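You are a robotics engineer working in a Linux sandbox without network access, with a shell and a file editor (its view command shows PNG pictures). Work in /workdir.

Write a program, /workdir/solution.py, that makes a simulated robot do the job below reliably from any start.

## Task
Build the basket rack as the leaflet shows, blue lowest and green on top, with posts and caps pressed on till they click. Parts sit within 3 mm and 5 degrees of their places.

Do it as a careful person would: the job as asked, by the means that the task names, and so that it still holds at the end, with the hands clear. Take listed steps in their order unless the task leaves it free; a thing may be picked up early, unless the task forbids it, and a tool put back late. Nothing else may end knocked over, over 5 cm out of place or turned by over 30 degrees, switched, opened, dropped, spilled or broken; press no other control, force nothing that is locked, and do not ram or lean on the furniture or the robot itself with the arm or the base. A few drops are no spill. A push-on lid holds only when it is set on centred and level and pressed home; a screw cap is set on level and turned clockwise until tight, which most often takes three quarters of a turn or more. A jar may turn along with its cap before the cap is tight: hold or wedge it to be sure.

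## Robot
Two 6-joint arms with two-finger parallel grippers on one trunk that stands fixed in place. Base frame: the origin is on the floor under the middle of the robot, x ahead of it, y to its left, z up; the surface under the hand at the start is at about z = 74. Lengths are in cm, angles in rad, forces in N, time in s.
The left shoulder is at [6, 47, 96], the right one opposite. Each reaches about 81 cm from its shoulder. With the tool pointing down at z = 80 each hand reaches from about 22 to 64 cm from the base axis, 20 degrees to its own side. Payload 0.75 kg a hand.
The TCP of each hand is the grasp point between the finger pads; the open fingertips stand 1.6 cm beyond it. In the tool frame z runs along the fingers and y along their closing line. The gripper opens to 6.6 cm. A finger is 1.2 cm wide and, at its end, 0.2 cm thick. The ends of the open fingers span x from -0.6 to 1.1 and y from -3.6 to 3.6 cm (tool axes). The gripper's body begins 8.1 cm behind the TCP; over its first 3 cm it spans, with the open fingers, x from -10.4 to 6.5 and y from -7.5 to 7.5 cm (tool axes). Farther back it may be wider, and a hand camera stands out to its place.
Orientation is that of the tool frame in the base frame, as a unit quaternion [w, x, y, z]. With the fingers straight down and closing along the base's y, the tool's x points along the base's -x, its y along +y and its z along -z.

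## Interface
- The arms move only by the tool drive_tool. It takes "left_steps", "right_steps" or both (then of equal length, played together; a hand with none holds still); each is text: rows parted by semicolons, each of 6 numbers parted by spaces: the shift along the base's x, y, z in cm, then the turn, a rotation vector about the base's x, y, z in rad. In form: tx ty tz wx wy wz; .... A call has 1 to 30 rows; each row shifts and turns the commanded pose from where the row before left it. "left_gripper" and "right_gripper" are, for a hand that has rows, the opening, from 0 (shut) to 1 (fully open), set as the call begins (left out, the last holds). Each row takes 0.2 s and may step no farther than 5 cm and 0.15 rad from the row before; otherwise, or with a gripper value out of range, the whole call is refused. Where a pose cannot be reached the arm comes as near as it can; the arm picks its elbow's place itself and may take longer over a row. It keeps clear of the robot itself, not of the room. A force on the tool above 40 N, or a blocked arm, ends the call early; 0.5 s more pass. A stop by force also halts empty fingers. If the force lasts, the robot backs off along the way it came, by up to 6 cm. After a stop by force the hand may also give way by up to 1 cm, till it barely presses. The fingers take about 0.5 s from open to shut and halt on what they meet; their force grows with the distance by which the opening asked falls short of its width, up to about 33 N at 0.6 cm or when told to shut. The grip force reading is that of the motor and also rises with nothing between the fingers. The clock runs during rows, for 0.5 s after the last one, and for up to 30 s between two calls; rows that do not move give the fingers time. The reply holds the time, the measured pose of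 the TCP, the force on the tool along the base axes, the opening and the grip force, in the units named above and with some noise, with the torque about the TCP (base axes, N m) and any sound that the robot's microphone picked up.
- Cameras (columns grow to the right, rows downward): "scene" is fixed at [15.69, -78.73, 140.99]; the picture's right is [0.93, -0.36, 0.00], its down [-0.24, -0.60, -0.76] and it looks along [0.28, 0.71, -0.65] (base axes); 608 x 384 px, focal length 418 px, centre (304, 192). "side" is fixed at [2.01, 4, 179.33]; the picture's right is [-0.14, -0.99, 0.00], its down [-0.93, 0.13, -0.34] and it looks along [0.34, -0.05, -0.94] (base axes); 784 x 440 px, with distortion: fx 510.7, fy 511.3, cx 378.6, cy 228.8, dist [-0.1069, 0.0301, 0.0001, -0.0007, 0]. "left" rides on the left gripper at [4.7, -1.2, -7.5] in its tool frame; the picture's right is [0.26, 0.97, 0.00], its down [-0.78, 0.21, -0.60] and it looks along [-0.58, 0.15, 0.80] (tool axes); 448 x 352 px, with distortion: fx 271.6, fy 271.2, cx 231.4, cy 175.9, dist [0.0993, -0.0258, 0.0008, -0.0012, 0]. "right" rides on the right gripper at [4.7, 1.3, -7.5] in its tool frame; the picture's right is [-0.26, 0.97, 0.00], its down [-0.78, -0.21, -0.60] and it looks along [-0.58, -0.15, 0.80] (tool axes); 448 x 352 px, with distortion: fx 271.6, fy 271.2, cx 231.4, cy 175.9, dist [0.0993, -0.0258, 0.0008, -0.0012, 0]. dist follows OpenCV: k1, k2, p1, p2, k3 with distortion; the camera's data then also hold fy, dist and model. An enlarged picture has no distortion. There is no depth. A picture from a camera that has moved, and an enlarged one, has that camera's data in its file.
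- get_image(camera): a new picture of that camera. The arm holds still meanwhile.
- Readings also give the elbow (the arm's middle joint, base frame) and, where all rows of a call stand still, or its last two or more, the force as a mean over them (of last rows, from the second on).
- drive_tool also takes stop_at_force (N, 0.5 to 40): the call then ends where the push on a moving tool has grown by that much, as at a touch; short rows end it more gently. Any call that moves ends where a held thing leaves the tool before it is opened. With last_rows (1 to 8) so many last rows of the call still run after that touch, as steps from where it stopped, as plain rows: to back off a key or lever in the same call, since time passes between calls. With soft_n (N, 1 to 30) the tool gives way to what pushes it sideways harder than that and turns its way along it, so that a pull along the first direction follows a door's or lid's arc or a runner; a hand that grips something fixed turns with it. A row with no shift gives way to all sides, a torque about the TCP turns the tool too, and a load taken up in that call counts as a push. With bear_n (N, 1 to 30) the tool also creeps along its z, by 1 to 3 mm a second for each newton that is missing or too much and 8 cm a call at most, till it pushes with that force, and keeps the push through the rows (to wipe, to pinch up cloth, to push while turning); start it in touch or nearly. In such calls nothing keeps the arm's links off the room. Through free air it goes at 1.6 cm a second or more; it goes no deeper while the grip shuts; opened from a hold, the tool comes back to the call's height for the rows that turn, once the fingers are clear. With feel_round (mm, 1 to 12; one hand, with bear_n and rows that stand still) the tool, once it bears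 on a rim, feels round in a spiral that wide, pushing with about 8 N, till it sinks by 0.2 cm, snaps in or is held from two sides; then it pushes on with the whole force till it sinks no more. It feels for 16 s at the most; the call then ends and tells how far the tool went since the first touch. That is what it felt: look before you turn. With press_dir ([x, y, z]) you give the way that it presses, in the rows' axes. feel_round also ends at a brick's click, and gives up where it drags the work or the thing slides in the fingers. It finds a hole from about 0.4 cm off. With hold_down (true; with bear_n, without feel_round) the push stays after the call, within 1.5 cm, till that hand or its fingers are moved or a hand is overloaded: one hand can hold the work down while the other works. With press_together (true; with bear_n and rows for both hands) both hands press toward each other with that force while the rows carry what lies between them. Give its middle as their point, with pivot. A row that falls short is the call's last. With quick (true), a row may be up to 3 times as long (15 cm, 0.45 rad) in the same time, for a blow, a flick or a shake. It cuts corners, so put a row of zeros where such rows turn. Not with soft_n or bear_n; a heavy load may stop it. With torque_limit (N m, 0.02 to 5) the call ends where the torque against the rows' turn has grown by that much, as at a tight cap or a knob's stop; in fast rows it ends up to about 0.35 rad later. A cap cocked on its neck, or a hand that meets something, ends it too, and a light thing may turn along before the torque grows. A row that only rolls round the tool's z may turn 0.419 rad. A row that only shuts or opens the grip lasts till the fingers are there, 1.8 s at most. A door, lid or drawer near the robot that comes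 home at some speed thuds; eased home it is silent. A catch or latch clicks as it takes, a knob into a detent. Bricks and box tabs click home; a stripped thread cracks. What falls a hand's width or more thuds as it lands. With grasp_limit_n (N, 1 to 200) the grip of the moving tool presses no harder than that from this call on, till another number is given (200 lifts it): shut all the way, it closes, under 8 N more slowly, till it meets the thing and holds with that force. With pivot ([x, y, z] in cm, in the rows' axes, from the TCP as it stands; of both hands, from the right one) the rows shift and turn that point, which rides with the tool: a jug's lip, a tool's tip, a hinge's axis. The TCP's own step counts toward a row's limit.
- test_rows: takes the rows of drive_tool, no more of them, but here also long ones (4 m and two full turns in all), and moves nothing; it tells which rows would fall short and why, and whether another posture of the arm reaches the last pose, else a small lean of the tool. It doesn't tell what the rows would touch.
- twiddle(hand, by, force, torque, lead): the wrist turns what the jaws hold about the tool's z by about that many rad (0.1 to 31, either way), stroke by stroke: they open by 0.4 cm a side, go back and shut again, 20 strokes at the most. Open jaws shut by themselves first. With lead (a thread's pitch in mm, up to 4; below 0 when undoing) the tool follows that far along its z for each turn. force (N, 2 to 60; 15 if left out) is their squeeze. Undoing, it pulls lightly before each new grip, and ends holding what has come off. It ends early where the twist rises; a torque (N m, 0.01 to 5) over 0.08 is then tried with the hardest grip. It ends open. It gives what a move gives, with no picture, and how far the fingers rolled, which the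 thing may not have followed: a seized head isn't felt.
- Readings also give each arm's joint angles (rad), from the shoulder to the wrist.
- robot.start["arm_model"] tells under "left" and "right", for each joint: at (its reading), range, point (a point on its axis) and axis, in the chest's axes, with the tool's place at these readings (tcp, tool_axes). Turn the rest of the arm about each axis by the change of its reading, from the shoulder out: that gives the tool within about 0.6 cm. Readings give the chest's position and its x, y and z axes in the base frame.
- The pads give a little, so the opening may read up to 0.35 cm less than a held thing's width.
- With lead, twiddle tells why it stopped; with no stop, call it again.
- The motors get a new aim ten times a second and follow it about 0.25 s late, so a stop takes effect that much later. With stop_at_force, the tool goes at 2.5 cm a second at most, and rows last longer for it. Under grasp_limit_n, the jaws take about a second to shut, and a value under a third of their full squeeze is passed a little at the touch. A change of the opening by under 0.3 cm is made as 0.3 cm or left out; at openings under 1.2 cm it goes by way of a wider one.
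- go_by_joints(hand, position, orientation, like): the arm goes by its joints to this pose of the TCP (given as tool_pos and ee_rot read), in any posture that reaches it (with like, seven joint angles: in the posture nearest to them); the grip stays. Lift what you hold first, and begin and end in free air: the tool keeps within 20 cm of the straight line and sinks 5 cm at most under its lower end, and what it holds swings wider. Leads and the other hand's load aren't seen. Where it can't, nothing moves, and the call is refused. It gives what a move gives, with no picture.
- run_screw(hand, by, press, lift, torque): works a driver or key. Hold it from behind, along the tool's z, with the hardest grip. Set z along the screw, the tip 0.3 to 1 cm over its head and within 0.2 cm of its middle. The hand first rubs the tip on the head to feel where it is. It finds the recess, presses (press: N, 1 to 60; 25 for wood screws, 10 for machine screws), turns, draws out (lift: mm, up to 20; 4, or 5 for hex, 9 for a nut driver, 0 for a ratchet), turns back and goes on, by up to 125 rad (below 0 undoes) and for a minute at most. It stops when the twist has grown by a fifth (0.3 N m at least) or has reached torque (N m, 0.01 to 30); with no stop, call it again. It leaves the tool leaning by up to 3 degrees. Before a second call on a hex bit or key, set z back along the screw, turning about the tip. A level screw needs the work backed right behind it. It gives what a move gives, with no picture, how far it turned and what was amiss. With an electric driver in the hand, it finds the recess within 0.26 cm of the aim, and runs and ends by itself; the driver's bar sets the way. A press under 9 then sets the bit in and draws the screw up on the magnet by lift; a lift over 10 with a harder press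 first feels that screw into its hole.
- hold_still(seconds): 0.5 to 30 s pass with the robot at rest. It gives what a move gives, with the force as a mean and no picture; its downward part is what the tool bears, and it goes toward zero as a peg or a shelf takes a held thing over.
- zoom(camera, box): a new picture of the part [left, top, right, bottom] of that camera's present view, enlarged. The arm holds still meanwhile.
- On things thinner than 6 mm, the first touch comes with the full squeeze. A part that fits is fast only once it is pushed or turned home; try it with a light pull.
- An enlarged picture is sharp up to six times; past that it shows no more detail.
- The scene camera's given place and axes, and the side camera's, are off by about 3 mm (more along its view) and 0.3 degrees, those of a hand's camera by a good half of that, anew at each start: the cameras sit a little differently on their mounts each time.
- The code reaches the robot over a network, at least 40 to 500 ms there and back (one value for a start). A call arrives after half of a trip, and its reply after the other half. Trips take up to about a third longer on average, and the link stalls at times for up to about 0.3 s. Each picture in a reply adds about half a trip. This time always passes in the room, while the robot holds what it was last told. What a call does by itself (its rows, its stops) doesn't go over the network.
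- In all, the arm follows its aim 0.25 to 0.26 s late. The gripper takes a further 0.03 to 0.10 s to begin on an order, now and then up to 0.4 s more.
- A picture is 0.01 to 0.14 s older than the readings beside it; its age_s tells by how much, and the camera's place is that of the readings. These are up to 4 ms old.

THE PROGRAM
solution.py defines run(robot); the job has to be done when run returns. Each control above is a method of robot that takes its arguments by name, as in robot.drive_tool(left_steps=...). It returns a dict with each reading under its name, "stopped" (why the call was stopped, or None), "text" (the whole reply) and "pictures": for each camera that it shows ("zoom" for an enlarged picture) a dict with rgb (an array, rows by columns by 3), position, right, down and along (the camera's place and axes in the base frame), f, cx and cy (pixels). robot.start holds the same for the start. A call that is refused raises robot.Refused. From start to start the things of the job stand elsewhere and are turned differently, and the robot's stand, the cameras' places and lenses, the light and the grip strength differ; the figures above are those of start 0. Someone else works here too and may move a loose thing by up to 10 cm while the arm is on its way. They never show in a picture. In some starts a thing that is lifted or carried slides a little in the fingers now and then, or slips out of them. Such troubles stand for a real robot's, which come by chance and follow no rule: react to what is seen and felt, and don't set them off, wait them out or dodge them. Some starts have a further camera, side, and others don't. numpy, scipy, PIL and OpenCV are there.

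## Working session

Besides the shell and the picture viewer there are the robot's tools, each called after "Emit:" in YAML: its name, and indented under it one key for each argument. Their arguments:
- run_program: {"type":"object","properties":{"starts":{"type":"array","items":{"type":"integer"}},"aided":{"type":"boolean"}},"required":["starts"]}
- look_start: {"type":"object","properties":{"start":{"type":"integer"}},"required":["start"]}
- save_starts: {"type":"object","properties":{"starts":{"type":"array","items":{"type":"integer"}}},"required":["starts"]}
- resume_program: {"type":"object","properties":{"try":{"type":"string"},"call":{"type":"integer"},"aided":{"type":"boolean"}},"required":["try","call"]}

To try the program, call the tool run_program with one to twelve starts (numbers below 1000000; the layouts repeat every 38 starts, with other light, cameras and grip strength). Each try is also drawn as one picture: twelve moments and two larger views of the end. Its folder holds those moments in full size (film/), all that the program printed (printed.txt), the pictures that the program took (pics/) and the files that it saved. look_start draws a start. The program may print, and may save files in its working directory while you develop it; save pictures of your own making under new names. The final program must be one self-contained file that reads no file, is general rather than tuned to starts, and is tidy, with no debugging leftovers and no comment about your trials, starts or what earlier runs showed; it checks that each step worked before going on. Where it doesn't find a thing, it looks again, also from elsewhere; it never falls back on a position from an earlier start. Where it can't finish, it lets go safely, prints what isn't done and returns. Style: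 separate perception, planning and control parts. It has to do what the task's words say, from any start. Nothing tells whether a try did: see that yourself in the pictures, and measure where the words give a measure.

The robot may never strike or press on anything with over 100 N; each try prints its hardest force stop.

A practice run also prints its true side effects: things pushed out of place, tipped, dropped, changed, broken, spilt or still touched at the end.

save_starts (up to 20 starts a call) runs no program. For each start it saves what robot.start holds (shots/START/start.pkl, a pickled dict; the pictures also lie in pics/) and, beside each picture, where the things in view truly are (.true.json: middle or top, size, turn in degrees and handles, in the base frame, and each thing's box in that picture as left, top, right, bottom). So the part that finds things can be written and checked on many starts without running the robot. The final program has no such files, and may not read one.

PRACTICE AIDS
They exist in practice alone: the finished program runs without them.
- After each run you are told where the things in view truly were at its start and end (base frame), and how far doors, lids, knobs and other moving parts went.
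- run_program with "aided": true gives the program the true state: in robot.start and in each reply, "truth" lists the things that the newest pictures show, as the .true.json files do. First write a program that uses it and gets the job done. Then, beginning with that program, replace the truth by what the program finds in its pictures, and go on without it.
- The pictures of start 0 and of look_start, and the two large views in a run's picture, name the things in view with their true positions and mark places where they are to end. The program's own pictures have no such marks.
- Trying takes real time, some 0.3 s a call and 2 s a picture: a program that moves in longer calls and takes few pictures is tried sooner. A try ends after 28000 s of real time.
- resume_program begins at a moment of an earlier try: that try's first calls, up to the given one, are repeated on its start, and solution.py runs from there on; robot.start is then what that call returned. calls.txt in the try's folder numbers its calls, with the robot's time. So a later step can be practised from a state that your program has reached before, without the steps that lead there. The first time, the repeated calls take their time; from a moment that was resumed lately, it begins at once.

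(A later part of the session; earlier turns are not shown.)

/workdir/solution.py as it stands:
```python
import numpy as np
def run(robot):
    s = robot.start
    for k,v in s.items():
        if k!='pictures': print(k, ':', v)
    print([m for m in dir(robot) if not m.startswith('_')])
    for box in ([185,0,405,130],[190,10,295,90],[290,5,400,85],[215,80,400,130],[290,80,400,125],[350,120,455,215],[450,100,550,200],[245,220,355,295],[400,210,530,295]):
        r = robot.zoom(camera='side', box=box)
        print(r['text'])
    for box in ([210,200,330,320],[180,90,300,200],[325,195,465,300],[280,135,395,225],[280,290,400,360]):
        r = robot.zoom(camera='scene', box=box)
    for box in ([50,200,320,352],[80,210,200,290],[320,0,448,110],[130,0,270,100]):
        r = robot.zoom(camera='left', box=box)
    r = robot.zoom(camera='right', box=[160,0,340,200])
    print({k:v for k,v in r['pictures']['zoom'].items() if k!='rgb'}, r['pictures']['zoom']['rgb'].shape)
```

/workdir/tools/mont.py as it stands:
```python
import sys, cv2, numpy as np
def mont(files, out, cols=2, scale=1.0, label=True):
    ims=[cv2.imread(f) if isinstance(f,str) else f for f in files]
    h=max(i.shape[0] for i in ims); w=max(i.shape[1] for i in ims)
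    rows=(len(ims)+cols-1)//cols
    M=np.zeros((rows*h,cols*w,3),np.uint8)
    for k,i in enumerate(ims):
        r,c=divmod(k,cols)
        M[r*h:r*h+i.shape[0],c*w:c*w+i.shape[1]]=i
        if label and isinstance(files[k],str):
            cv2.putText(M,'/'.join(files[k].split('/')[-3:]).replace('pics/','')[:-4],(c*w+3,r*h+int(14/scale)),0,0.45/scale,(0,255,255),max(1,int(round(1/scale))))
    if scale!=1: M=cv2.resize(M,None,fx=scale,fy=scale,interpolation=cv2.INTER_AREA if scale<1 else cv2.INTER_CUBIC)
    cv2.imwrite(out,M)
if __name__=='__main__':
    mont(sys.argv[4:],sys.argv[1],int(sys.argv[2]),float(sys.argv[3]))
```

View /workdir/tmp/a.png

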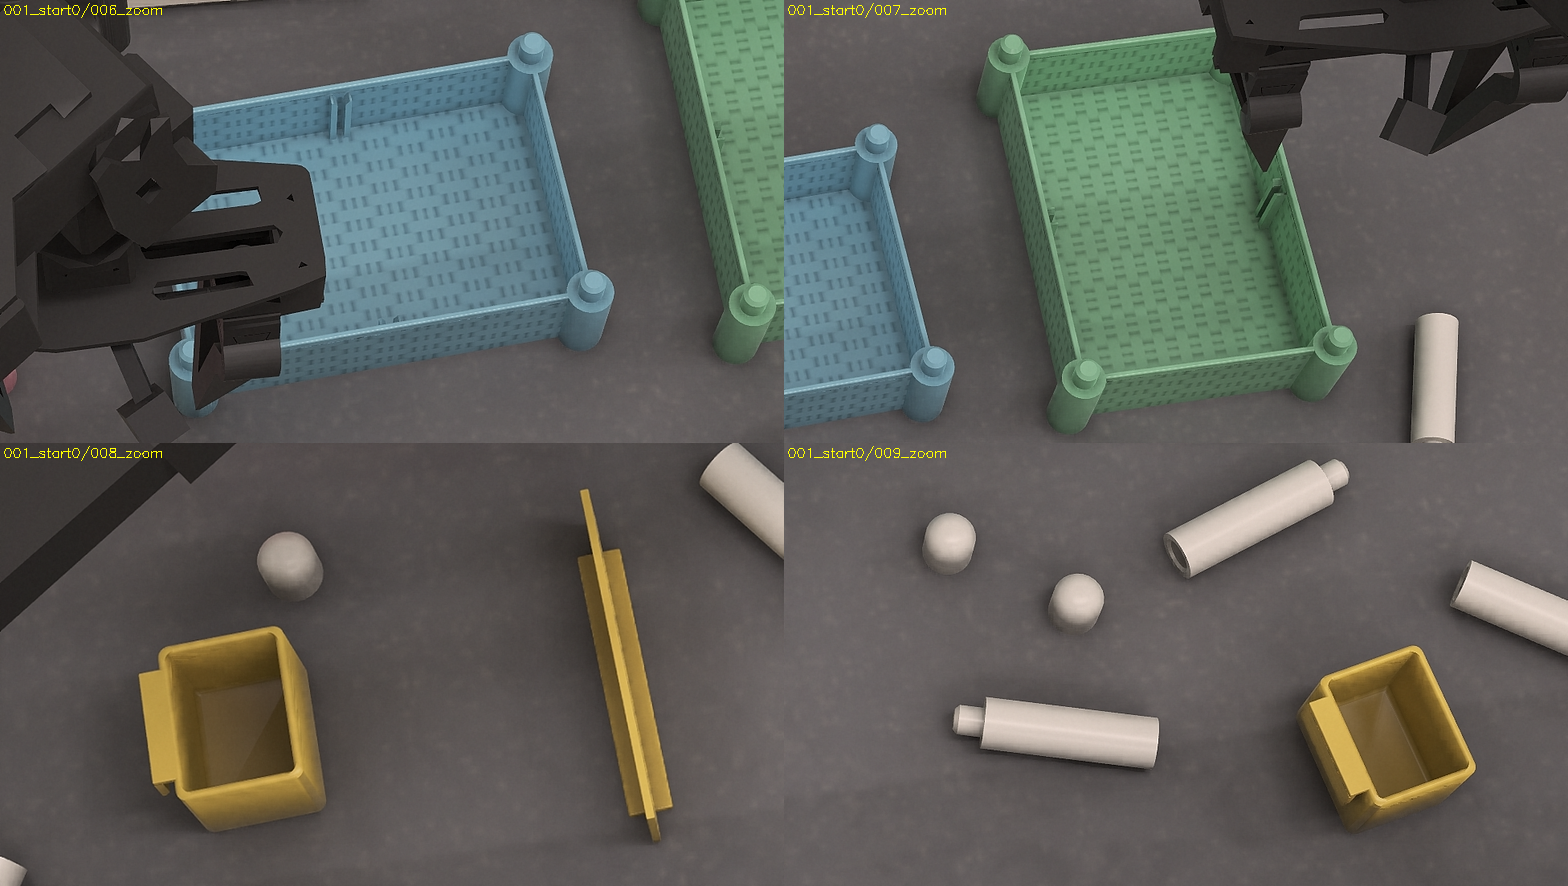

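View /workdir/tmp/b.png

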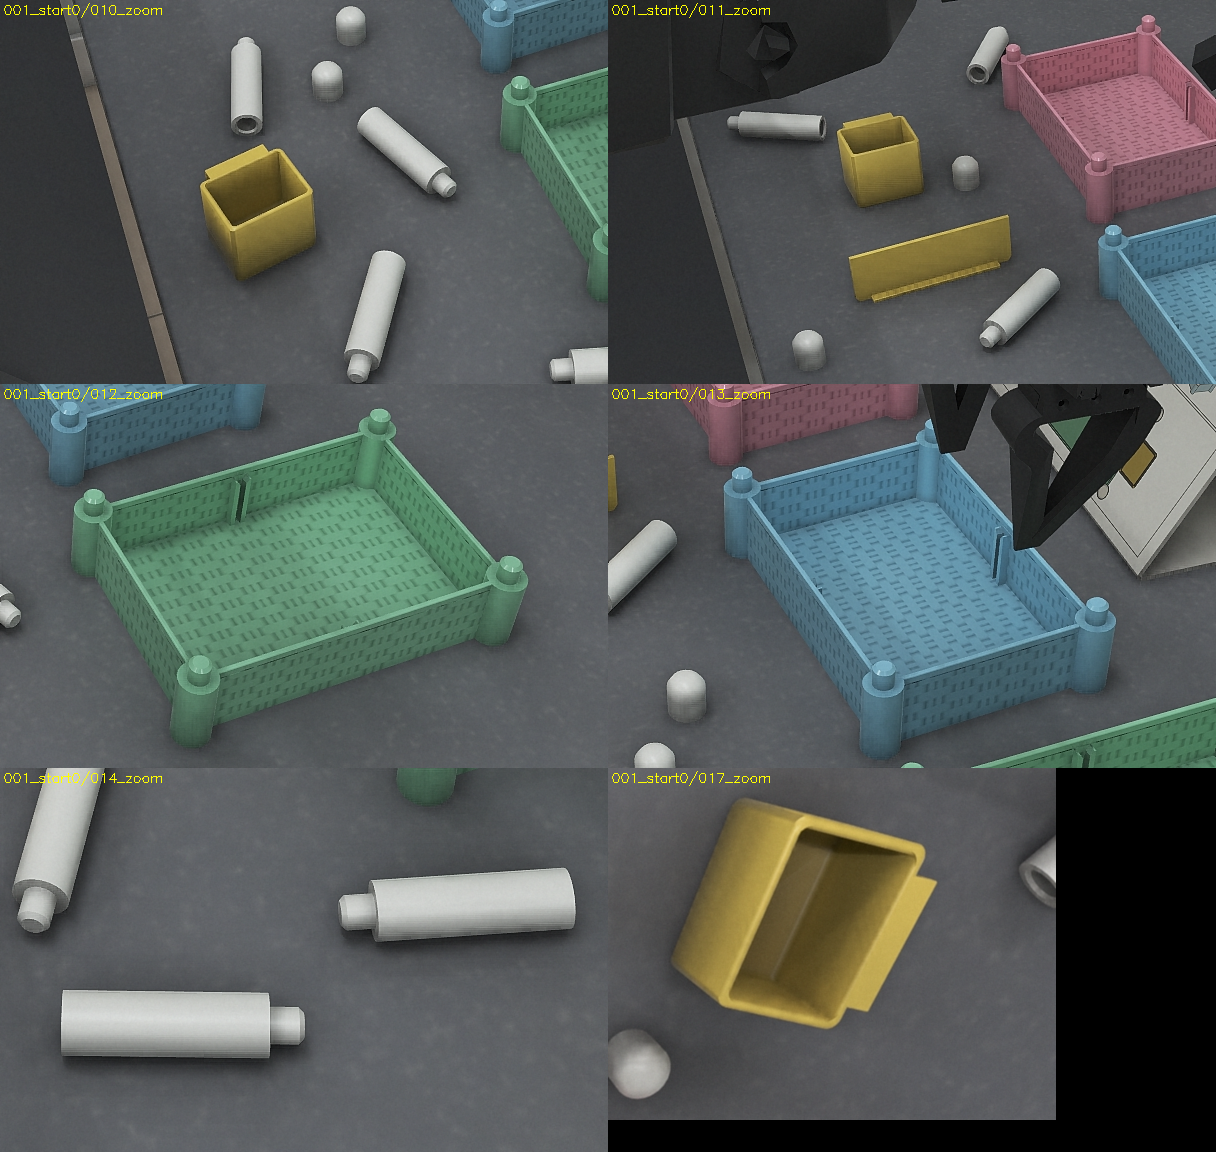

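View /workdir/tmp/c.png

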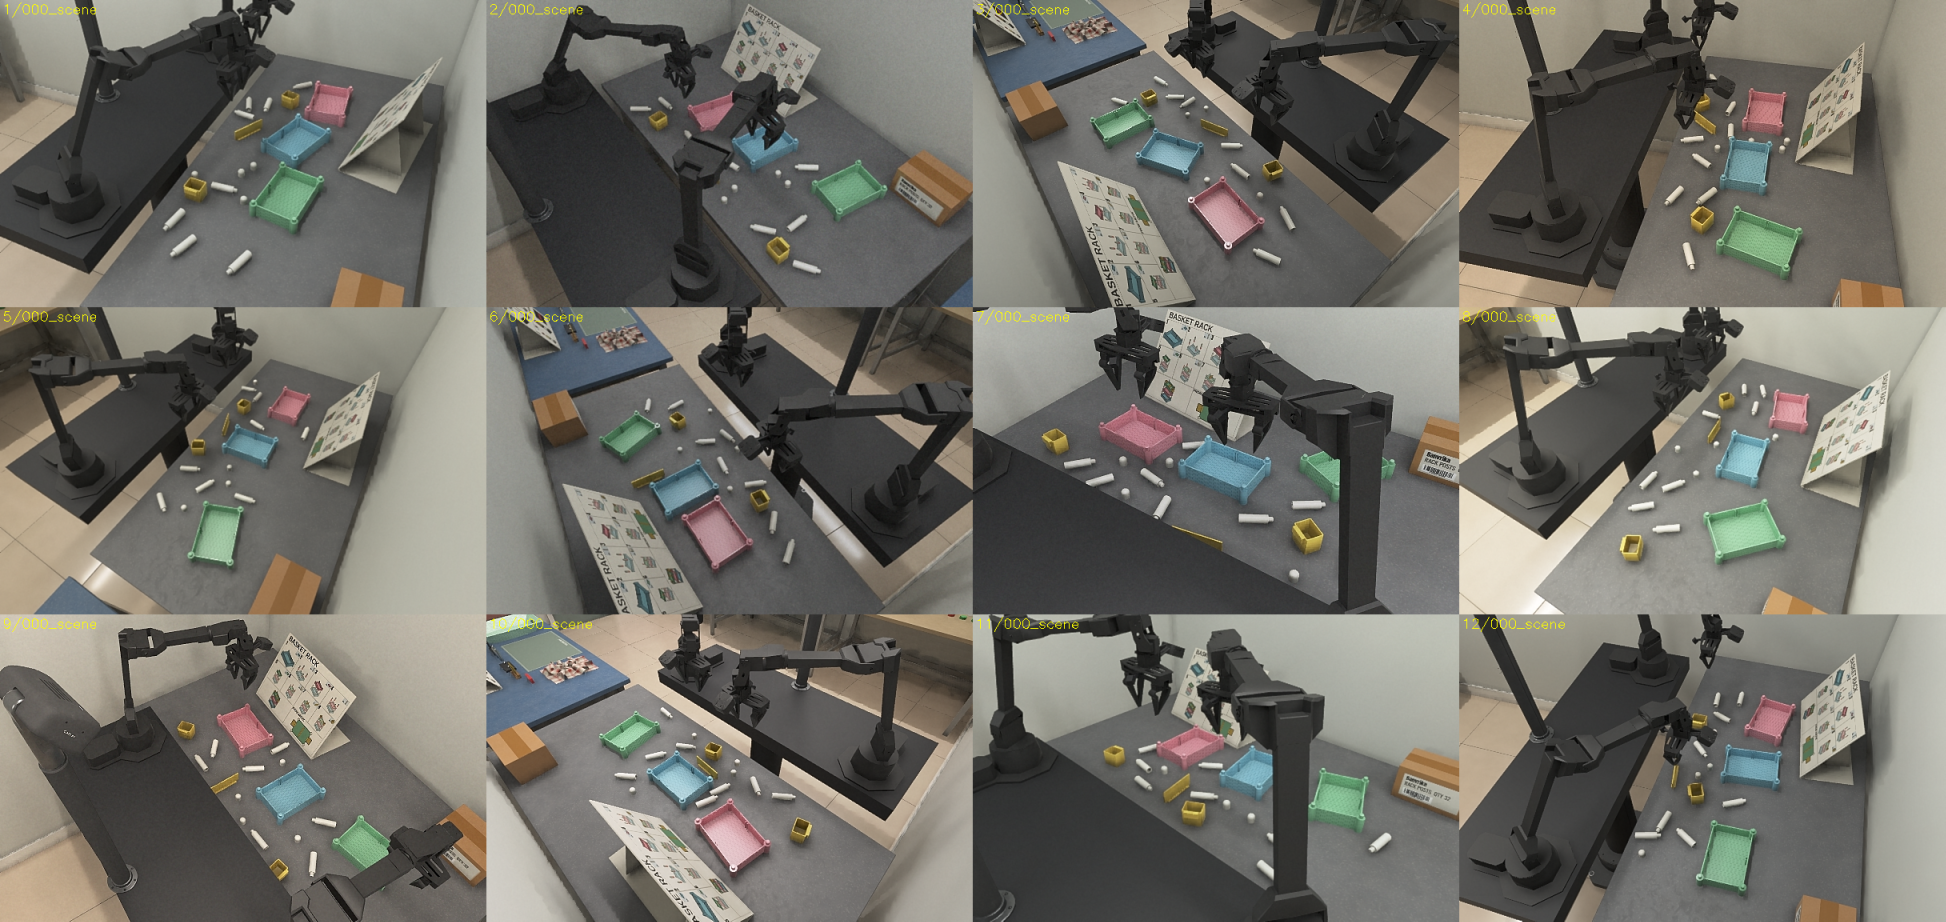

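```bash
cd /workdir && cat > tools/lay.py <<'EOF'
import pickle, json, glob, numpy as np
def truth(s):
    T={}
    for f in glob.glob(f'shots/{s}/pics/*.true.json'):
        for t in json.load(open(f))['things']:
            T[(t['name'],tuple(t['centre']))]=t
    return list(T.values())
if __name__=='__main__':
  for s in range(20):
    d=pickle.load(open(f'shots/{s}/start.pkl','rb'))
    T=truth(s)
    from collections import Counter
    print(s, list(Counter(t['name'] for t in T).values()), 'L',d['left_tool_pos'],'R',d['right_tool_pos'], d['chest position'], d['arm_model']['left']['point'][1])
    print('   ', [(t['centre'],t['yaw'],t['size']) for t in T if t['name']=='rack basket'])
    print('   ', {k:(list(np.round(v['position']).astype(int).tolist()),v['f'],v['rgb'].shape[:2]) for k,v in d['pictures'].items()})
  print({(t['name'],tuple(t['size']),t['tilt']) for s in range(20) for t in truth(s)})
EOF
python3 tools/lay.py; pip list 2>/dev/null
```

```text
0 [3, 1, 2, 8, 2] L [34.98, 5.65, 100.86] R [43.62, -30.0, 102.1] [-0.01, 0.01, 96.0] [6.0, 47.0, 0.0]
    [([51.9, -7.0, 76.8], -87.0, [21.0, 15.0, 5.7]), ([53.3, 21.3, 76.8], -87.0, [21.0, 15.0, 5.7]), ([53.6, -30.4, 76.8], -180.0, [21.0, 15.0, 5.7])]
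    {'scene': ([16, -79, 141], 417.8, (384, 608)), 'right': ([39, -29, 110], 271.6, (352, 448)), 'left': ([30, 4, 108], 271.6, (352, 448)), 'side': ([2, 4, 179], 510.7, (440, 784))}
1 [3, 1, 2, 8, 2] L [31.07, 17.09, 108.75] R [34.5, -7.69, 103.47] [-0.01, -0.01, 95.99] [6.0, 47.0, 0.0]
    [([48.3, 10.9, 76.8], -109.0, [21.0, 15.0, 5.7]), ([52.9, 37.7, 76.8], 94.0, [21.0, 15.0, 5.7]), ([54.0, -15.0, 76.8], 83.0, [21.0, 15.0, 5.7])]
    {'scene': ([77, -100, 168], 527.5, (384, 608)), 'right': ([30, -6, 111], 271.6, (352, 448)), 'left': ([26, 16, 116], 271.6, (352, 448)), 'side': ([9, -12, 185], 479.1, (440, 784))}
2 [3, 1, 2, 8, 2] L [35.06, 4.89, 100.95] R [39.75, -30.55, 103.92] [0.0, -0.0, 96.02] [6.0, 47.0, 0.0]
    [([56.8, -14.3, 76.8], -3.0, [21.0, 15.0, 5.7]), ([52.8, 9.2, 76.8], -10.0, [21.0, 15.0, 5.7]), ([66.5, -47.2, 76.8], 173.0, [21.0, 15.0, 5.7])]
    {'scene': ([-17, -93, 190], 527.5, (384, 608)), 'right': ([35, -29, 111], 271.6, (352, 448)), 'left': ([30, 4, 109], 271.6, (352, 448)), 'side': ([83, -84, 156], 376.2, (440, 784))}
3 [3, 1, 2, 8, 2] L [33.89, 24.54, 101.66] R [34.1, -9.4, 98.56] [0.0, 0.0, 96.0] [6.0, 47.0, 0.0]
    [([55.0, 0.8, 76.8], -59.0, [21.0, 15.0, 5.7]), ([54.0, 32.0, 76.8], -90.0, [21.0, 15.0, 5.7]), ([61.8, -24.6, 76.8], 0.0, [21.0, 15.0, 5.7])]
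    {'scene': ([82, 65, 160], 364.9, (384, 608)), 'right': ([29, -8, 106], 271.6, (352, 448)), 'left': ([29, 23, 109], 271.6, (352, 448)), 'side': ([2, 66, 161], 492.2, (440, 784))}
4 [3, 1, 2, 8, 2] L [31.39, 16.45, 106.93] R [36.26, -20.91, 105.34] [0.02, 0.0, 95.99] [6.0, 47.0, 0.0]
    [([52.0, -7.0, 76.8], -90.0, [21.0, 15.0, 5.7]), ([55.0, 23.1, 76.8], -90.0, [21.0, 15.0, 5.7]), ([59.6, -36.5, 76.8], 167.0, [21.0, 15.0, 5.7])]
    {'scene': ([58, -108, 177], 527.5, (384, 608)), 'right': ([32, -20, 113], 271.6, (352, 448)), 'left': ([27, 15, 115], 271.6, (352, 448)), 'side': ([13, -24, 189], 484.5, (440, 784))}
5 [3, 1, 2, 8, 2] L [32.49, 14.14, 105.7] R [32.47, -14.12, 99.82] [0.01, -0.01, 95.99] [6.0, 47.0, 0.0]
    [([49.1, 1.0, 76.8], -176.0, [21.0, 15.0, 5.7]), ([53.4, 34.3, 76.8], -89.0, [21.0, 15.0, 5.7]), ([58.7, -40.0, 76.8], 110.0, [21.0, 15.0, 5.7])]
    {'scene': ([84, -66, 163], 324.0, (384, 608)), 'right': ([28, -13, 107], 271.6, (352, 448)), 'left': ([28, 13, 113], 271.6, (352, 448)), 'side': ([-9, -79, 201], 562.5, (440, 784))}
6 [3, 1, 2, 8, 2] L [34.67, 23.44, 100.47] R [27.51, -9.25, 105.4] [-0.01, -0.0, 96.0] [6.0, 47.0, 0.0]
    [([56.6, 3.5, 76.8], 2.0, [21.0, 15.0, 5.7]), ([54.9, 23.9, 76.8], -87.0, [21.0, 15.0, 5.7]), ([64.3, -31.7, 76.8], 22.0, [21.0, 15.0, 5.7])]
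    {'scene': ([71, 58, 164], 352.4, (384, 608)), 'right': ([23, -8, 113], 271.6, (352, 448)), 'left': ([30, 22, 108], 271.6, (352, 448)), 'side': ([18, -66, 164], 433.9, (440, 784))}
7 [3, 1, 2, 8, 2] L [32.47, 14.07, 103.31] R [32.99, -12.88, 98.6] [-0.02, -0.0, 95.99] [6.0, 47.0, 0.0]
    [([47.0, -2.0, 76.8], -90.0, [21.0, 15.0, 5.7]), ([47.6, 27.8, 76.8], -95.0, [21.0, 15.0, 5.7]), ([65.1, -29.6, 76.8], -29.0, [21.0, 15.0, 5.7])]
    {'scene': ([-28, -47, 150], 527.5, (384, 608)), 'right': ([28, -12, 106], 271.6, (352, 448)), 'left': ([28, 13, 111], 271.6, (352, 448)), 'side': ([62, -81, 150], 533.2, (440, 784))}
8 [3, 1, 2, 8, 2] L [32.01, 15.2, 102.71] R [33.06, -12.7, 99.17] [-0.01, 0.01, 96.01] [6.0, 47.0, 0.0]
    [([54.9, -2.1, 76.8], -82.0, [21.0, 15.0, 5.7]), ([61.3, 32.3, 76.8], -76.0, [21.0, 15.0, 5.7]), ([66.5, -29.4, 76.8], -137.0, [21.0, 15.0, 5.7])]
    {'scene': ([77, -73, 156], 366.2, (384, 608)), 'right': ([28, -11, 107], 271.6, (352, 448)), 'left': ([27, 14, 110], 271.6, (352, 448)), 'side': ([-30, -88, 228], 562.5, (440, 784))}
9 [3, 1, 2, 8, 2] L [43.4, 33.32, 104.45] R [39.59, -47.06, 103.7] [0.01, -0.0, 95.98] [6.0, 47.0, 0.0]
    [([42.4, -0.1, 76.8], -180.0, [21.0, 15.0, 5.7]), ([45.6, 34.3, 76.8], -95.0, [21.0, 15.0, 5.7]), ([50.5, -32.5, 76.8], -81.0, [21.0, 15.0, 5.7])]
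    {'scene': ([-18, -60, 204], 527.5, (384, 608)), 'right': ([35, -46, 111], 271.6, (352, 448)), 'left': ([39, 32, 112], 271.6, (352, 448)), 'side': ([73, -74, 145], 399.5, (440, 784))}
10 [3, 1, 2, 8, 2] L [33.38, 11.85, 101.02] R [32.67, -13.57, 102.87] [-0.01, 0.01, 95.99] [6.0, 47.0, 0.0]
    [([52.0, -2.0, 76.8], -90.0, [21.0, 15.0, 5.7]), ([55.4, 27.5, 76.8], -100.0, [21.0, 15.0, 5.7]), ([50.5, -36.7, 76.8], 9.0, [21.0, 15.0, 5.7])]
    {'scene': ([87, 57, 156], 349.8, (384, 608)), 'right': ([28, -12, 110], 271.6, (352, 448)), 'left': ([29, 11, 109], 271.6, (352, 448)), 'side': ([-27, -72, 186], 562.5, (440, 784))}
11 [3, 1, 2, 8, 2] L [27.56, 9.18, 106.92] R [32.85, -13.16, 105.33] [-0.0, -0.0, 95.99] [6.0, 47.0, 0.0]
    [([59.1, -2.3, 76.8], -172.0, [21.0, 15.0, 5.7]), ([57.1, 25.5, 76.8], 180.0, [21.0, 15.0, 5.7]), ([64.3, -29.3, 76.8], 20.0, [21.0, 15.0, 5.7])]
    {'scene': ([-25, -61, 144], 464.9, (384, 608)), 'right': ([28, -12, 113], 271.6, (352, 448)), 'left': ([23, 8, 115], 271.6, (352, 448)), 'side': ([84, -113, 161], 562.5, (440, 784))}
12 [3, 1, 2, 8, 2] L [34.31, 35.68, 102.83] R [35.05, -4.71, 96.0] [0.0, 0.01, 95.98] [6.0, 47.0, 0.0]
    [([56.6, 12.0, 76.8], 6.0, [21.0, 15.0, 5.7]), ([59.0, 38.1, 76.8], 81.0, [21.0, 15.0, 5.7]), ([56.7, -25.0, 76.8], -88.0, [21.0, 15.0, 5.7])]
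    {'scene': ([65, -79, 189], 486.7, (384, 608)), 'right': ([30, -3, 104], 271.6, (352, 448)), 'left': ([30, 34, 110], 271.6, (352, 448)), 'side': ([-4, -71, 189], 559.3, (440, 784))}
13 [3, 1, 2, 8, 2] L [32.03, 15.16, 102.61] R [39.89, -21.28, 100.57] [0.01, 0.02, 96.0] [6.0, 47.0, 0.0]
    [([49.7, -3.8, 76.8], 86.0, [21.0, 15.0, 5.7]), ([48.4, 26.4, 76.8], 90.0, [21.0, 15.0, 5.7]), ([57.7, -38.0, 76.8], 57.0, [21.0, 15.0, 5.7])]
    {'scene': ([74, 53, 166], 461.4, (384, 608)), 'right': ([35, -20, 108], 271.6, (352, 448)), 'left': ([27, 14, 110], 271.6, (352, 448)), 'side': ([6, 6, 187], 484.3, (440, 784))}
14 [3, 1, 2, 8, 2] L [31.64, 16.03, 106.52] R [27.66, -8.97, 107.82] [-0.0, -0.01, 96.0] [6.0, 47.0, 0.0]
    [([56.1, 11.9, 76.8], 178.0, [21.0, 15.0, 5.7]), ([54.8, 43.9, 76.8], 152.0, [21.0, 15.0, 5.7]), ([69.4, -27.5, 76.8], 91.0, [21.0, 15.0, 5.7])]
    {'scene': ([14, -69, 157], 427.3, (384, 608)), 'right': ([23, -8, 115], 271.6, (352, 448)), 'left': ([27, 15, 114], 271.6, (352, 448)), 'side': ([77, -66, 157], 390.4, (440, 784))}
15 [3, 1, 2, 8, 2] L [26.51, 11.9, 106.87] R [36.34, -20.72, 105.64] [-0.01, 0.02, 96.0] [6.0, 47.0, 0.0]
    [([51.2, -5.5, 76.8], -89.0, [21.0, 15.0, 5.7]), ([54.1, 22.8, 76.8], 92.0, [21.0, 15.0, 5.7]), ([61.0, -42.7, 76.8], 63.0, [21.0, 15.0, 5.7])]
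    {'scene': ([76, 55, 167], 408.5, (384, 608)), 'right': ([32, -19, 113], 271.6, (352, 448)), 'left': ([22, 11, 114], 271.6, (352, 448)), 'side': ([-31, -129, 205], 562.5, (440, 784))}
16 [3, 1, 2, 8, 2] L [34.94, 23.01, 105.34] R [27.9, -7.87, 105.07] [-0.02, 0.03, 96.0] [6.0, 47.0, 0.0]
    [([55.0, -3.6, 76.8], -134.0, [21.0, 15.0, 5.7]), ([53.1, 33.1, 76.8], 4.0, [21.0, 15.0, 5.7]), ([62.4, -33.3, 76.8], -96.0, [21.0, 15.0, 5.7])]
    {'scene': ([24, -93, 148], 443.5, (384, 608)), 'right': ([23, -7, 113], 271.6, (352, 448)), 'left': ([30, 22, 113], 271.6, (352, 448)), 'side': ([-34, -71, 123], 562.5, (440, 784))}
17 [3, 1, 2, 8, 2] L [32.97, 12.88, 98.68] R [31.8, -15.66, 104.91] [0.0, -0.01, 96.01] [6.0, 47.0, 0.0]
    [([49.3, -1.1, 76.8], -149.0, [21.0, 15.0, 5.7]), ([54.4, 23.8, 76.8], -85.0, [21.0, 15.0, 5.7]), ([52.7, -24.4, 76.8], 15.0, [21.0, 15.0, 5.7])]
    {'scene': ([23, -85, 153], 384.6, (384, 608)), 'right': ([27, -14, 112], 271.6, (352, 448)), 'left': ([28, 12, 106], 271.6, (352, 448)), 'side': ([-22, -100, 229], 562.5, (440, 784))}
18 [3, 1, 2, 8, 2] L [33.43, 11.72, 101.51] R [38.54, -16.2, 96.11] [-0.0, -0.01, 96.0] [6.0, 47.0, 0.0]
    [([49.2, 6.5, 76.8], -111.0, [21.0, 15.0, 5.7]), ([51.8, 33.5, 76.8], -88.0, [21.0, 15.0, 5.7]), ([59.4, -29.9, 76.8], 119.0, [21.0, 15.0, 5.7])]
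    {'scene': ([13, -84, 145], 444.7, (384, 608)), 'right': ([34, -15, 104], 271.6, (352, 448)), 'left': ([29, 10, 109], 271.6, (352, 448)), 'side': ([-32, 51, 142], 562.5, (440, 784))}
19 [3, 1, 2, 8, 2] L [37.43, 18.69, 102.02] R [33.67, -10.89, 98.94] [-0.0, -0.0, 96.01] [6.0, 47.0, 0.0]
    [([50.0, -0.5, 76.8], 0.0, [21.0, 15.0, 5.7]), ([54.1, 35.0, 76.8], 101.0, [21.0, 15.0, 5.7]), ([57.4, -27.2, 76.8], -8.0, [21.0, 15.0, 5.7])]
    {'scene': ([-13, 0, 151], 313.7, (384, 608)), 'right': ([29, -10, 106], 271.6, (352, 448)), 'left': ([33, 17, 110], 271.6, (352, 448)), 'side': ([73, -75, 144], 440.5, (440, 784))}
{('corner cap', (2.1, 2.1, 2.4), 0), ('basket divider', (12.3, 1.6, 4.0), 0), ('hook-on cup', (5.6, 5.1, 5.0), 0), ('rack post', (2.1, 2.1, 8.2), 90), ('rack basket', (21.0, 15.0, 5.7), 0)}
```

```bash
cd /workdir && python3 -c "
import numpy, scipy, cv2, PIL; print(numpy.__version__, scipy.__version__, cv2.__version__, PIL.__version__)
import pkgutil; print([m.name for m in pkgutil.iter_modules() if 'site-packages' in str(m.module_finder)])"; which gcc g++ cc; cat > tools/plotlay.py <<'EOF'
import sys; sys.path.insert(0,'tools')
from lay import truth
import numpy as np, cv2
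from mont import mont
ims=[]
S=3.6
def px(p): return (int((65-p[1])*S), int((85-p[0])*S))
allp={}
for s in range(20):
    im=np.full((int(75*S),int(130*S),3),60,np.uint8)
    k=0
    for t in truth(s):
        c=np.array(t['centre'][:2]); a=np.radians(t['yaw']); u=np.array([np.cos(a),np.sin(a)]); v=np.array([-u[1],u[0]])
        sx,sy=t['size'][:2]
        allp.setdefault(t['name'],[]).append(c)
        col=(255,255,255)
        if t['name']=='rack post': sx=8.2
        if t['name']=='rack basket': col=[(255,160,60),(160,120,255),(100,220,100)][k]; k+=1
        if t['name'] in('basket divider','hook-on cup'): col=(0,200,230)
        P=np.array([px(c+i*u*sx/2+j*v*sy/2) for i,j in((1,1),(1,-1),(-1,-1),(-1,1))])
        cv2.fillPoly(im,[P],col)
        if t['name']=='rack post': cv2.circle(im,px(c+u*4),3,(0,0,255),-1)
        if t['name']=='hook-on cup': cv2.circle(im,px(c+v*2.5),3,(0,0,255),-1)
    cv2.putText(im,str(s),(3,14),0,0.5,(0,255,255)); cv2.rectangle(im,(0,0),(im.shape[1]-1,im.shape[0]-1),(0,0,0))
    ims.append(im)
mont(ims,'tmp/a.png',4)
for k,v in allp.items(): v=np.array(v); print(k,v.min(0),v.max(0))
EOF
python3 tools/plotlay.py
```

```text
2.3.5 1.16.1 4.12.0 12.3.0
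['OpenGL', 'PIL', 'absl', 'etils', 'fsspec', 'glfw', 'importlib_resources', 'mujoco', 'numpy', 'scipy', 'typing_extensions', 'zipp']
rack basket [ 42.4 -47.2] [69.4 43.9]
basket divider [ 22.6 -18.9] [66.2 20.8]
hook-on cup [ 20.8 -54.6] [47.5 46.7]
rack post [ 23.  -59.4] [67.2 50.8]
corner cap [ 22.4 -25.1] [66.9 45. ]which: no gcc in (/usr/local/sbin:/usr/local/bin:/usr/sbin:/usr/bin:/sbin:/bin)
which: no g++ in (/usr/local/sbin:/usr/local/bin:/usr/sbin:/usr/bin:/sbin:/bin)
which: no cc in (/usr/local/sbin:/usr/local/bin:/usr/sbin:/usr/bin:/sbin:/bin)
```

View /workdir/tmp/a.png

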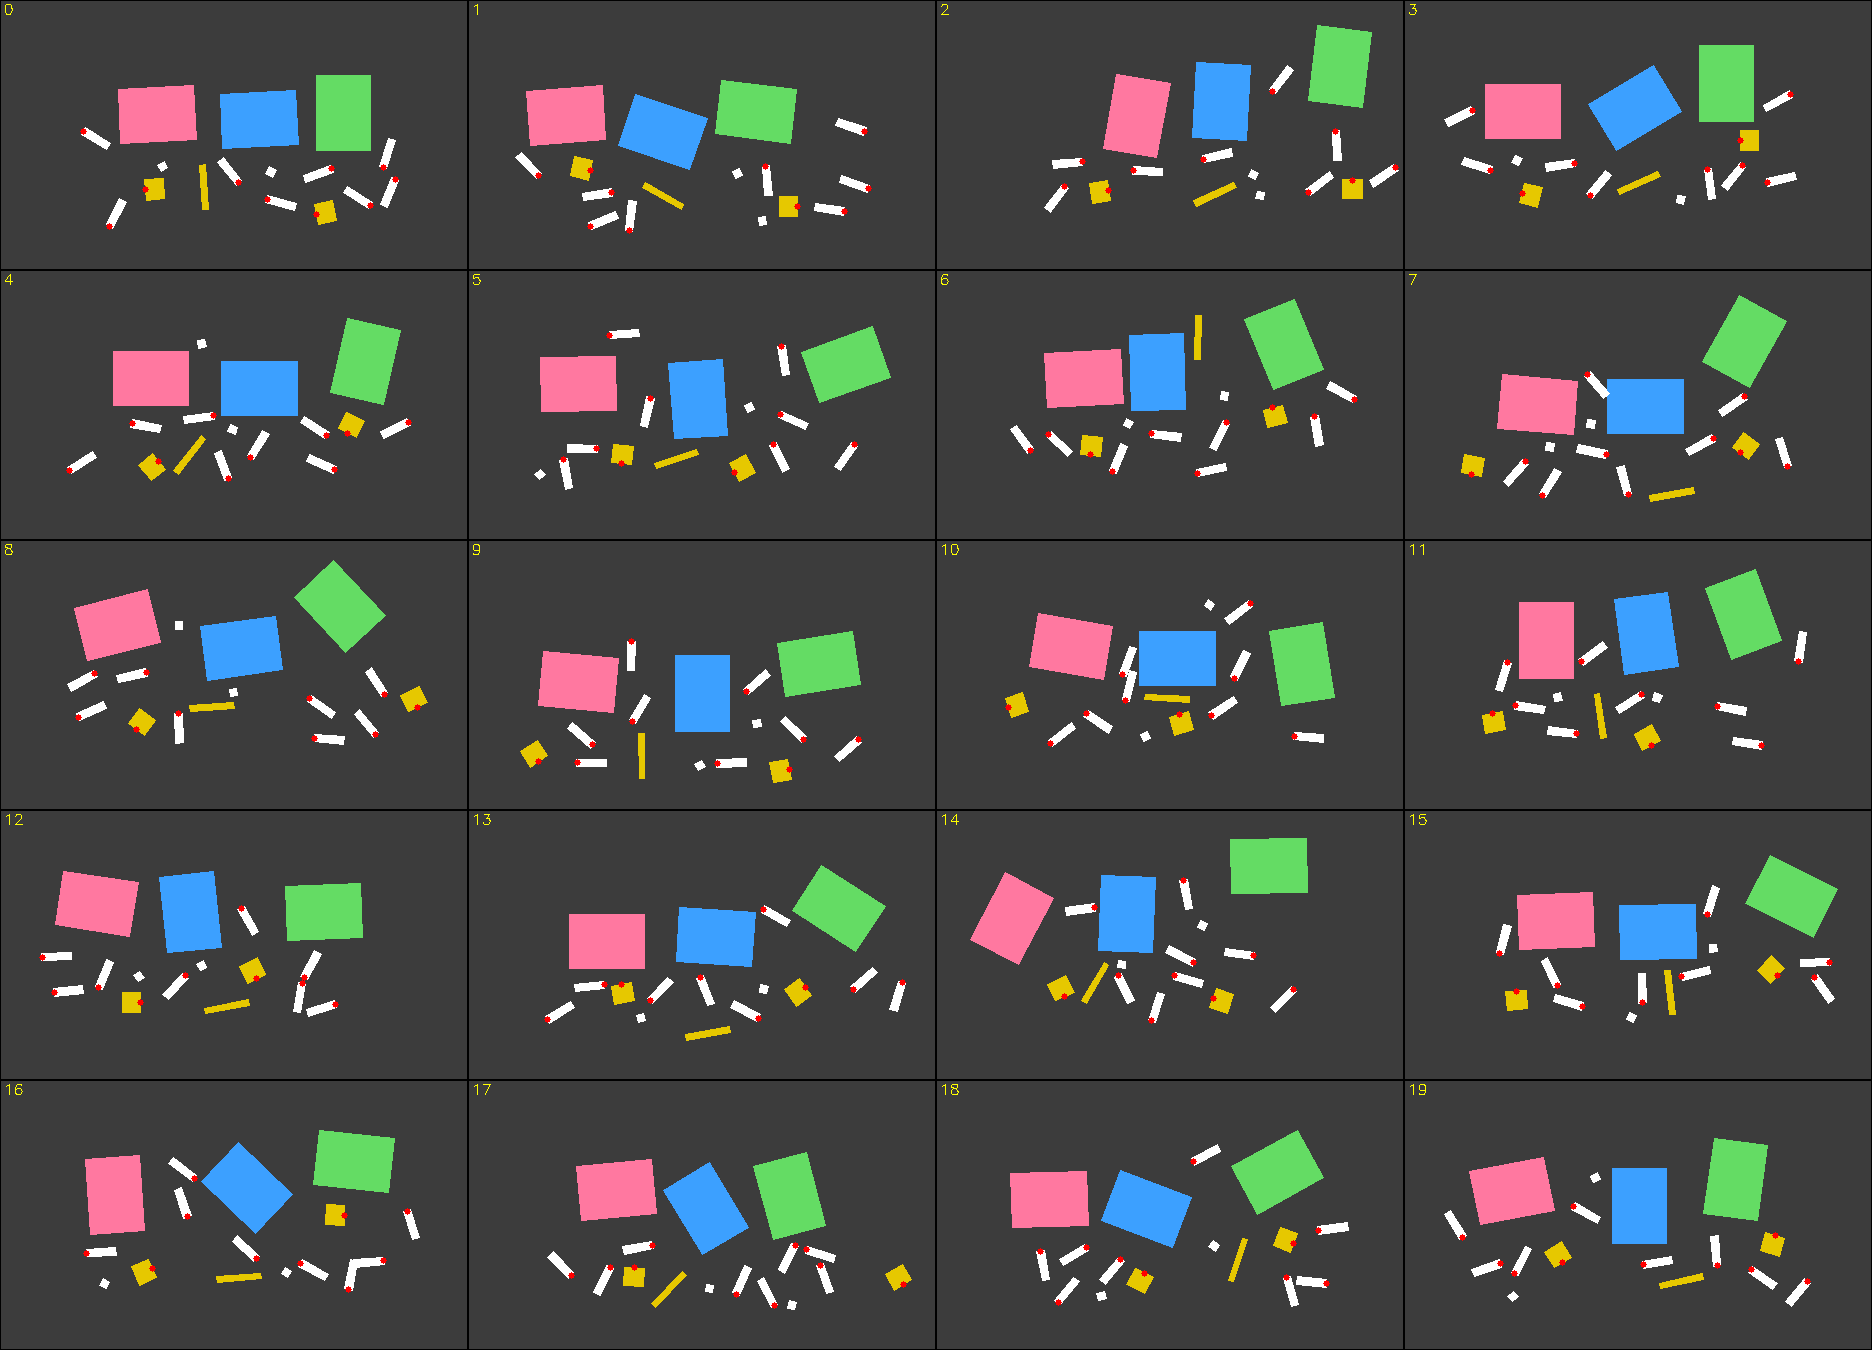

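View /workdir/runs/001_start0/film.png

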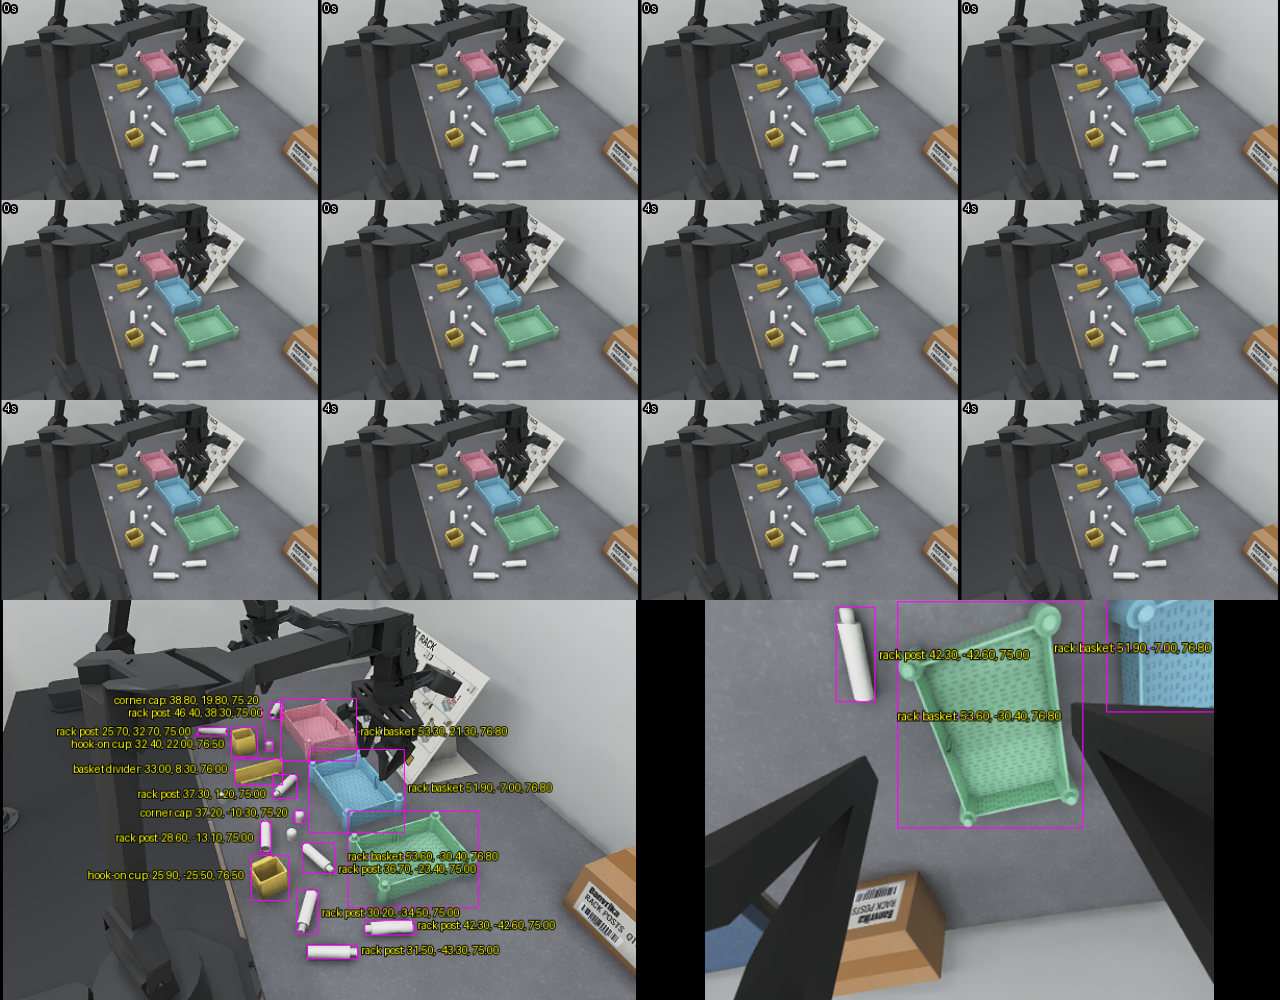

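```bash
cd /workdir && mkdir -p exp && cat > exp/base.py <<'EOF'
import numpy as np, time, pickle
from scipy.spatial.transform import Rotation as Rot
np.set_printoptions(precision=3, suppress=True, linewidth=170)
def rv(v): return Rot.from_rotvec(v).as_matrix()
def logR(R): return Rot.from_matrix(R).as_rotvec()
def Rz(a): return rv([0,0,a])
def Ry(a): return rv([0,a,0])
def Rx(a): return rv([a,0,0])
DOWN=Ry(np.pi)
SG={'left':np.array([-1,1,1,-1,1,-1.]),'right':np.ones(6)}
SH={'left':np.array([6,47,96.]),'right':np.array([6,-47,96.])}
def getq(r,h): return np.array(r[h+'_joint angles'])[[0,1,3,4,5,6]]*SG[h]
def fk(h,q):
    R1=Rz(q[0]); R2=R1@Ry(q[1]); e=SH[h]+R2@[5.955,0,30.0]; R3=R2@Ry(q[2]); w=e+R3@[0,0,30.0]
    R4=R3@Rz(q[3]); R5=R4@Ry(q[4]); R6=R5@Rz(q[5])
    return w+R6@[0,0,19.97],R6
def ik(h,p,R):
    w=p-R[:,2]*19.97-SH[h]; q0=np.arctan2(w[1],w[0]); r=np.hypot(w[0],w[1]); d=np.hypot(r,w[2])
    L1=np.hypot(5.955,30); off=np.arctan2(5.955,30)
    c=(d*d-L1*L1-900)/(60*L1)
    if abs(c)>1: return None
    b=np.arccos(c); a=np.arctan2(r,w[2])-np.arctan2(30*np.sin(b),L1+30*np.cos(b))
    q1=a-off; q2=b+off
    M=(Rz(q0)@Ry(q1+q2)).T@R
    return np.array([q0,q1,q2,np.arctan2(M[1,2],M[0,2]),np.arccos(np.clip(M[2,2],-1,1)),np.arctan2(M[2,1],-M[2,0])])
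def pose(r,h):
    q=r[h+'_ee_rot']; return np.array(r[h+'_tool_pos']),Rot.from_quat([q[1],q[2],q[3],q[0]]).as_matrix()
def fmt(rows): return '; '.join(' '.join('%.4f'%x for x in r) for r in rows)
EOF
cat exp/base.py > solution.py; cat >> solution.py <<'EOF'
def run(robot):
    r=robot.start; h='right'
    p0,R0=pose(r,h); print(fk(h,getq(r,h))[0],p0, fk('left',getq(r,'left'))[0],pose(r,'left')[0])
    def d(rows,**kw):
        t=time.time(); r=robot.drive_tool(right_steps=fmt(rows),**kw); p,R=pose(r,h)
        print(np.sum(rows,0),len(rows),'->',p-p0,logR(R@R0.T),r['right_force'],r['right_opening'],r['time'],r['stopped'],list(r['pictures']),'%.2f'%(time.time()-t)); return r
    Z=[0]*6
    r=d([Z]); print(r['text']); print(r.keys())
    d([Z]); d([Z]*5)
    for ax in range(3):
        for s in (1,-1):
            for k in range(6):
                v=np.zeros(6); v[ax]=0.15*s; d([v])
    for ax in range(3):
        for s in (1,-1):
            v=np.zeros(6); v[ax]=2*s; d([v]*3); d([Z]); d([Z]*3)
    for ax in range(3,6):
        for s in (1,-1):
            v=np.zeros(6); v[ax]=0.1*s; d([v]*3); d([Z])
    d([Z]*30)
    for g in (0.5,0.25,0.1,0,1): d([Z],right_gripper=g)
    t=time.time(); r=robot.get_image(camera='right'); print(time.time()-t, r['text'], r.keys())
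    t=time.time(); r=robot.get_image(camera='scene'); print(time.time()-t)
    t=time.time(); r=robot.zoom(camera='right',box=[100,100,200,200]); print(time.time()-t,r.keys())
    t=time.time(); r=robot.zoom(camera='right',box=[0,0,448,352]); print(time.time()-t,r['text'],{k:v for k,v in r['pictures']['zoom'].items() if k!='rgb'})
    t=time.time(); r=robot.hold_still(seconds=0.5); print(time.time()-t,r['text'])
    t=time.time(); r=robot.test_rows(right_steps='30 0 0 0 0 0'); print(time.time()-t,r['text'],r.keys())
    import os; print(os.getcwd(), os.cpu_count())
    t=time.time(); a=np.random.rand(1000,1000); [np.sin(a) for _ in range(20)]; print('cpu',time.time()-t)
EOF
```

```text
(no output)
```

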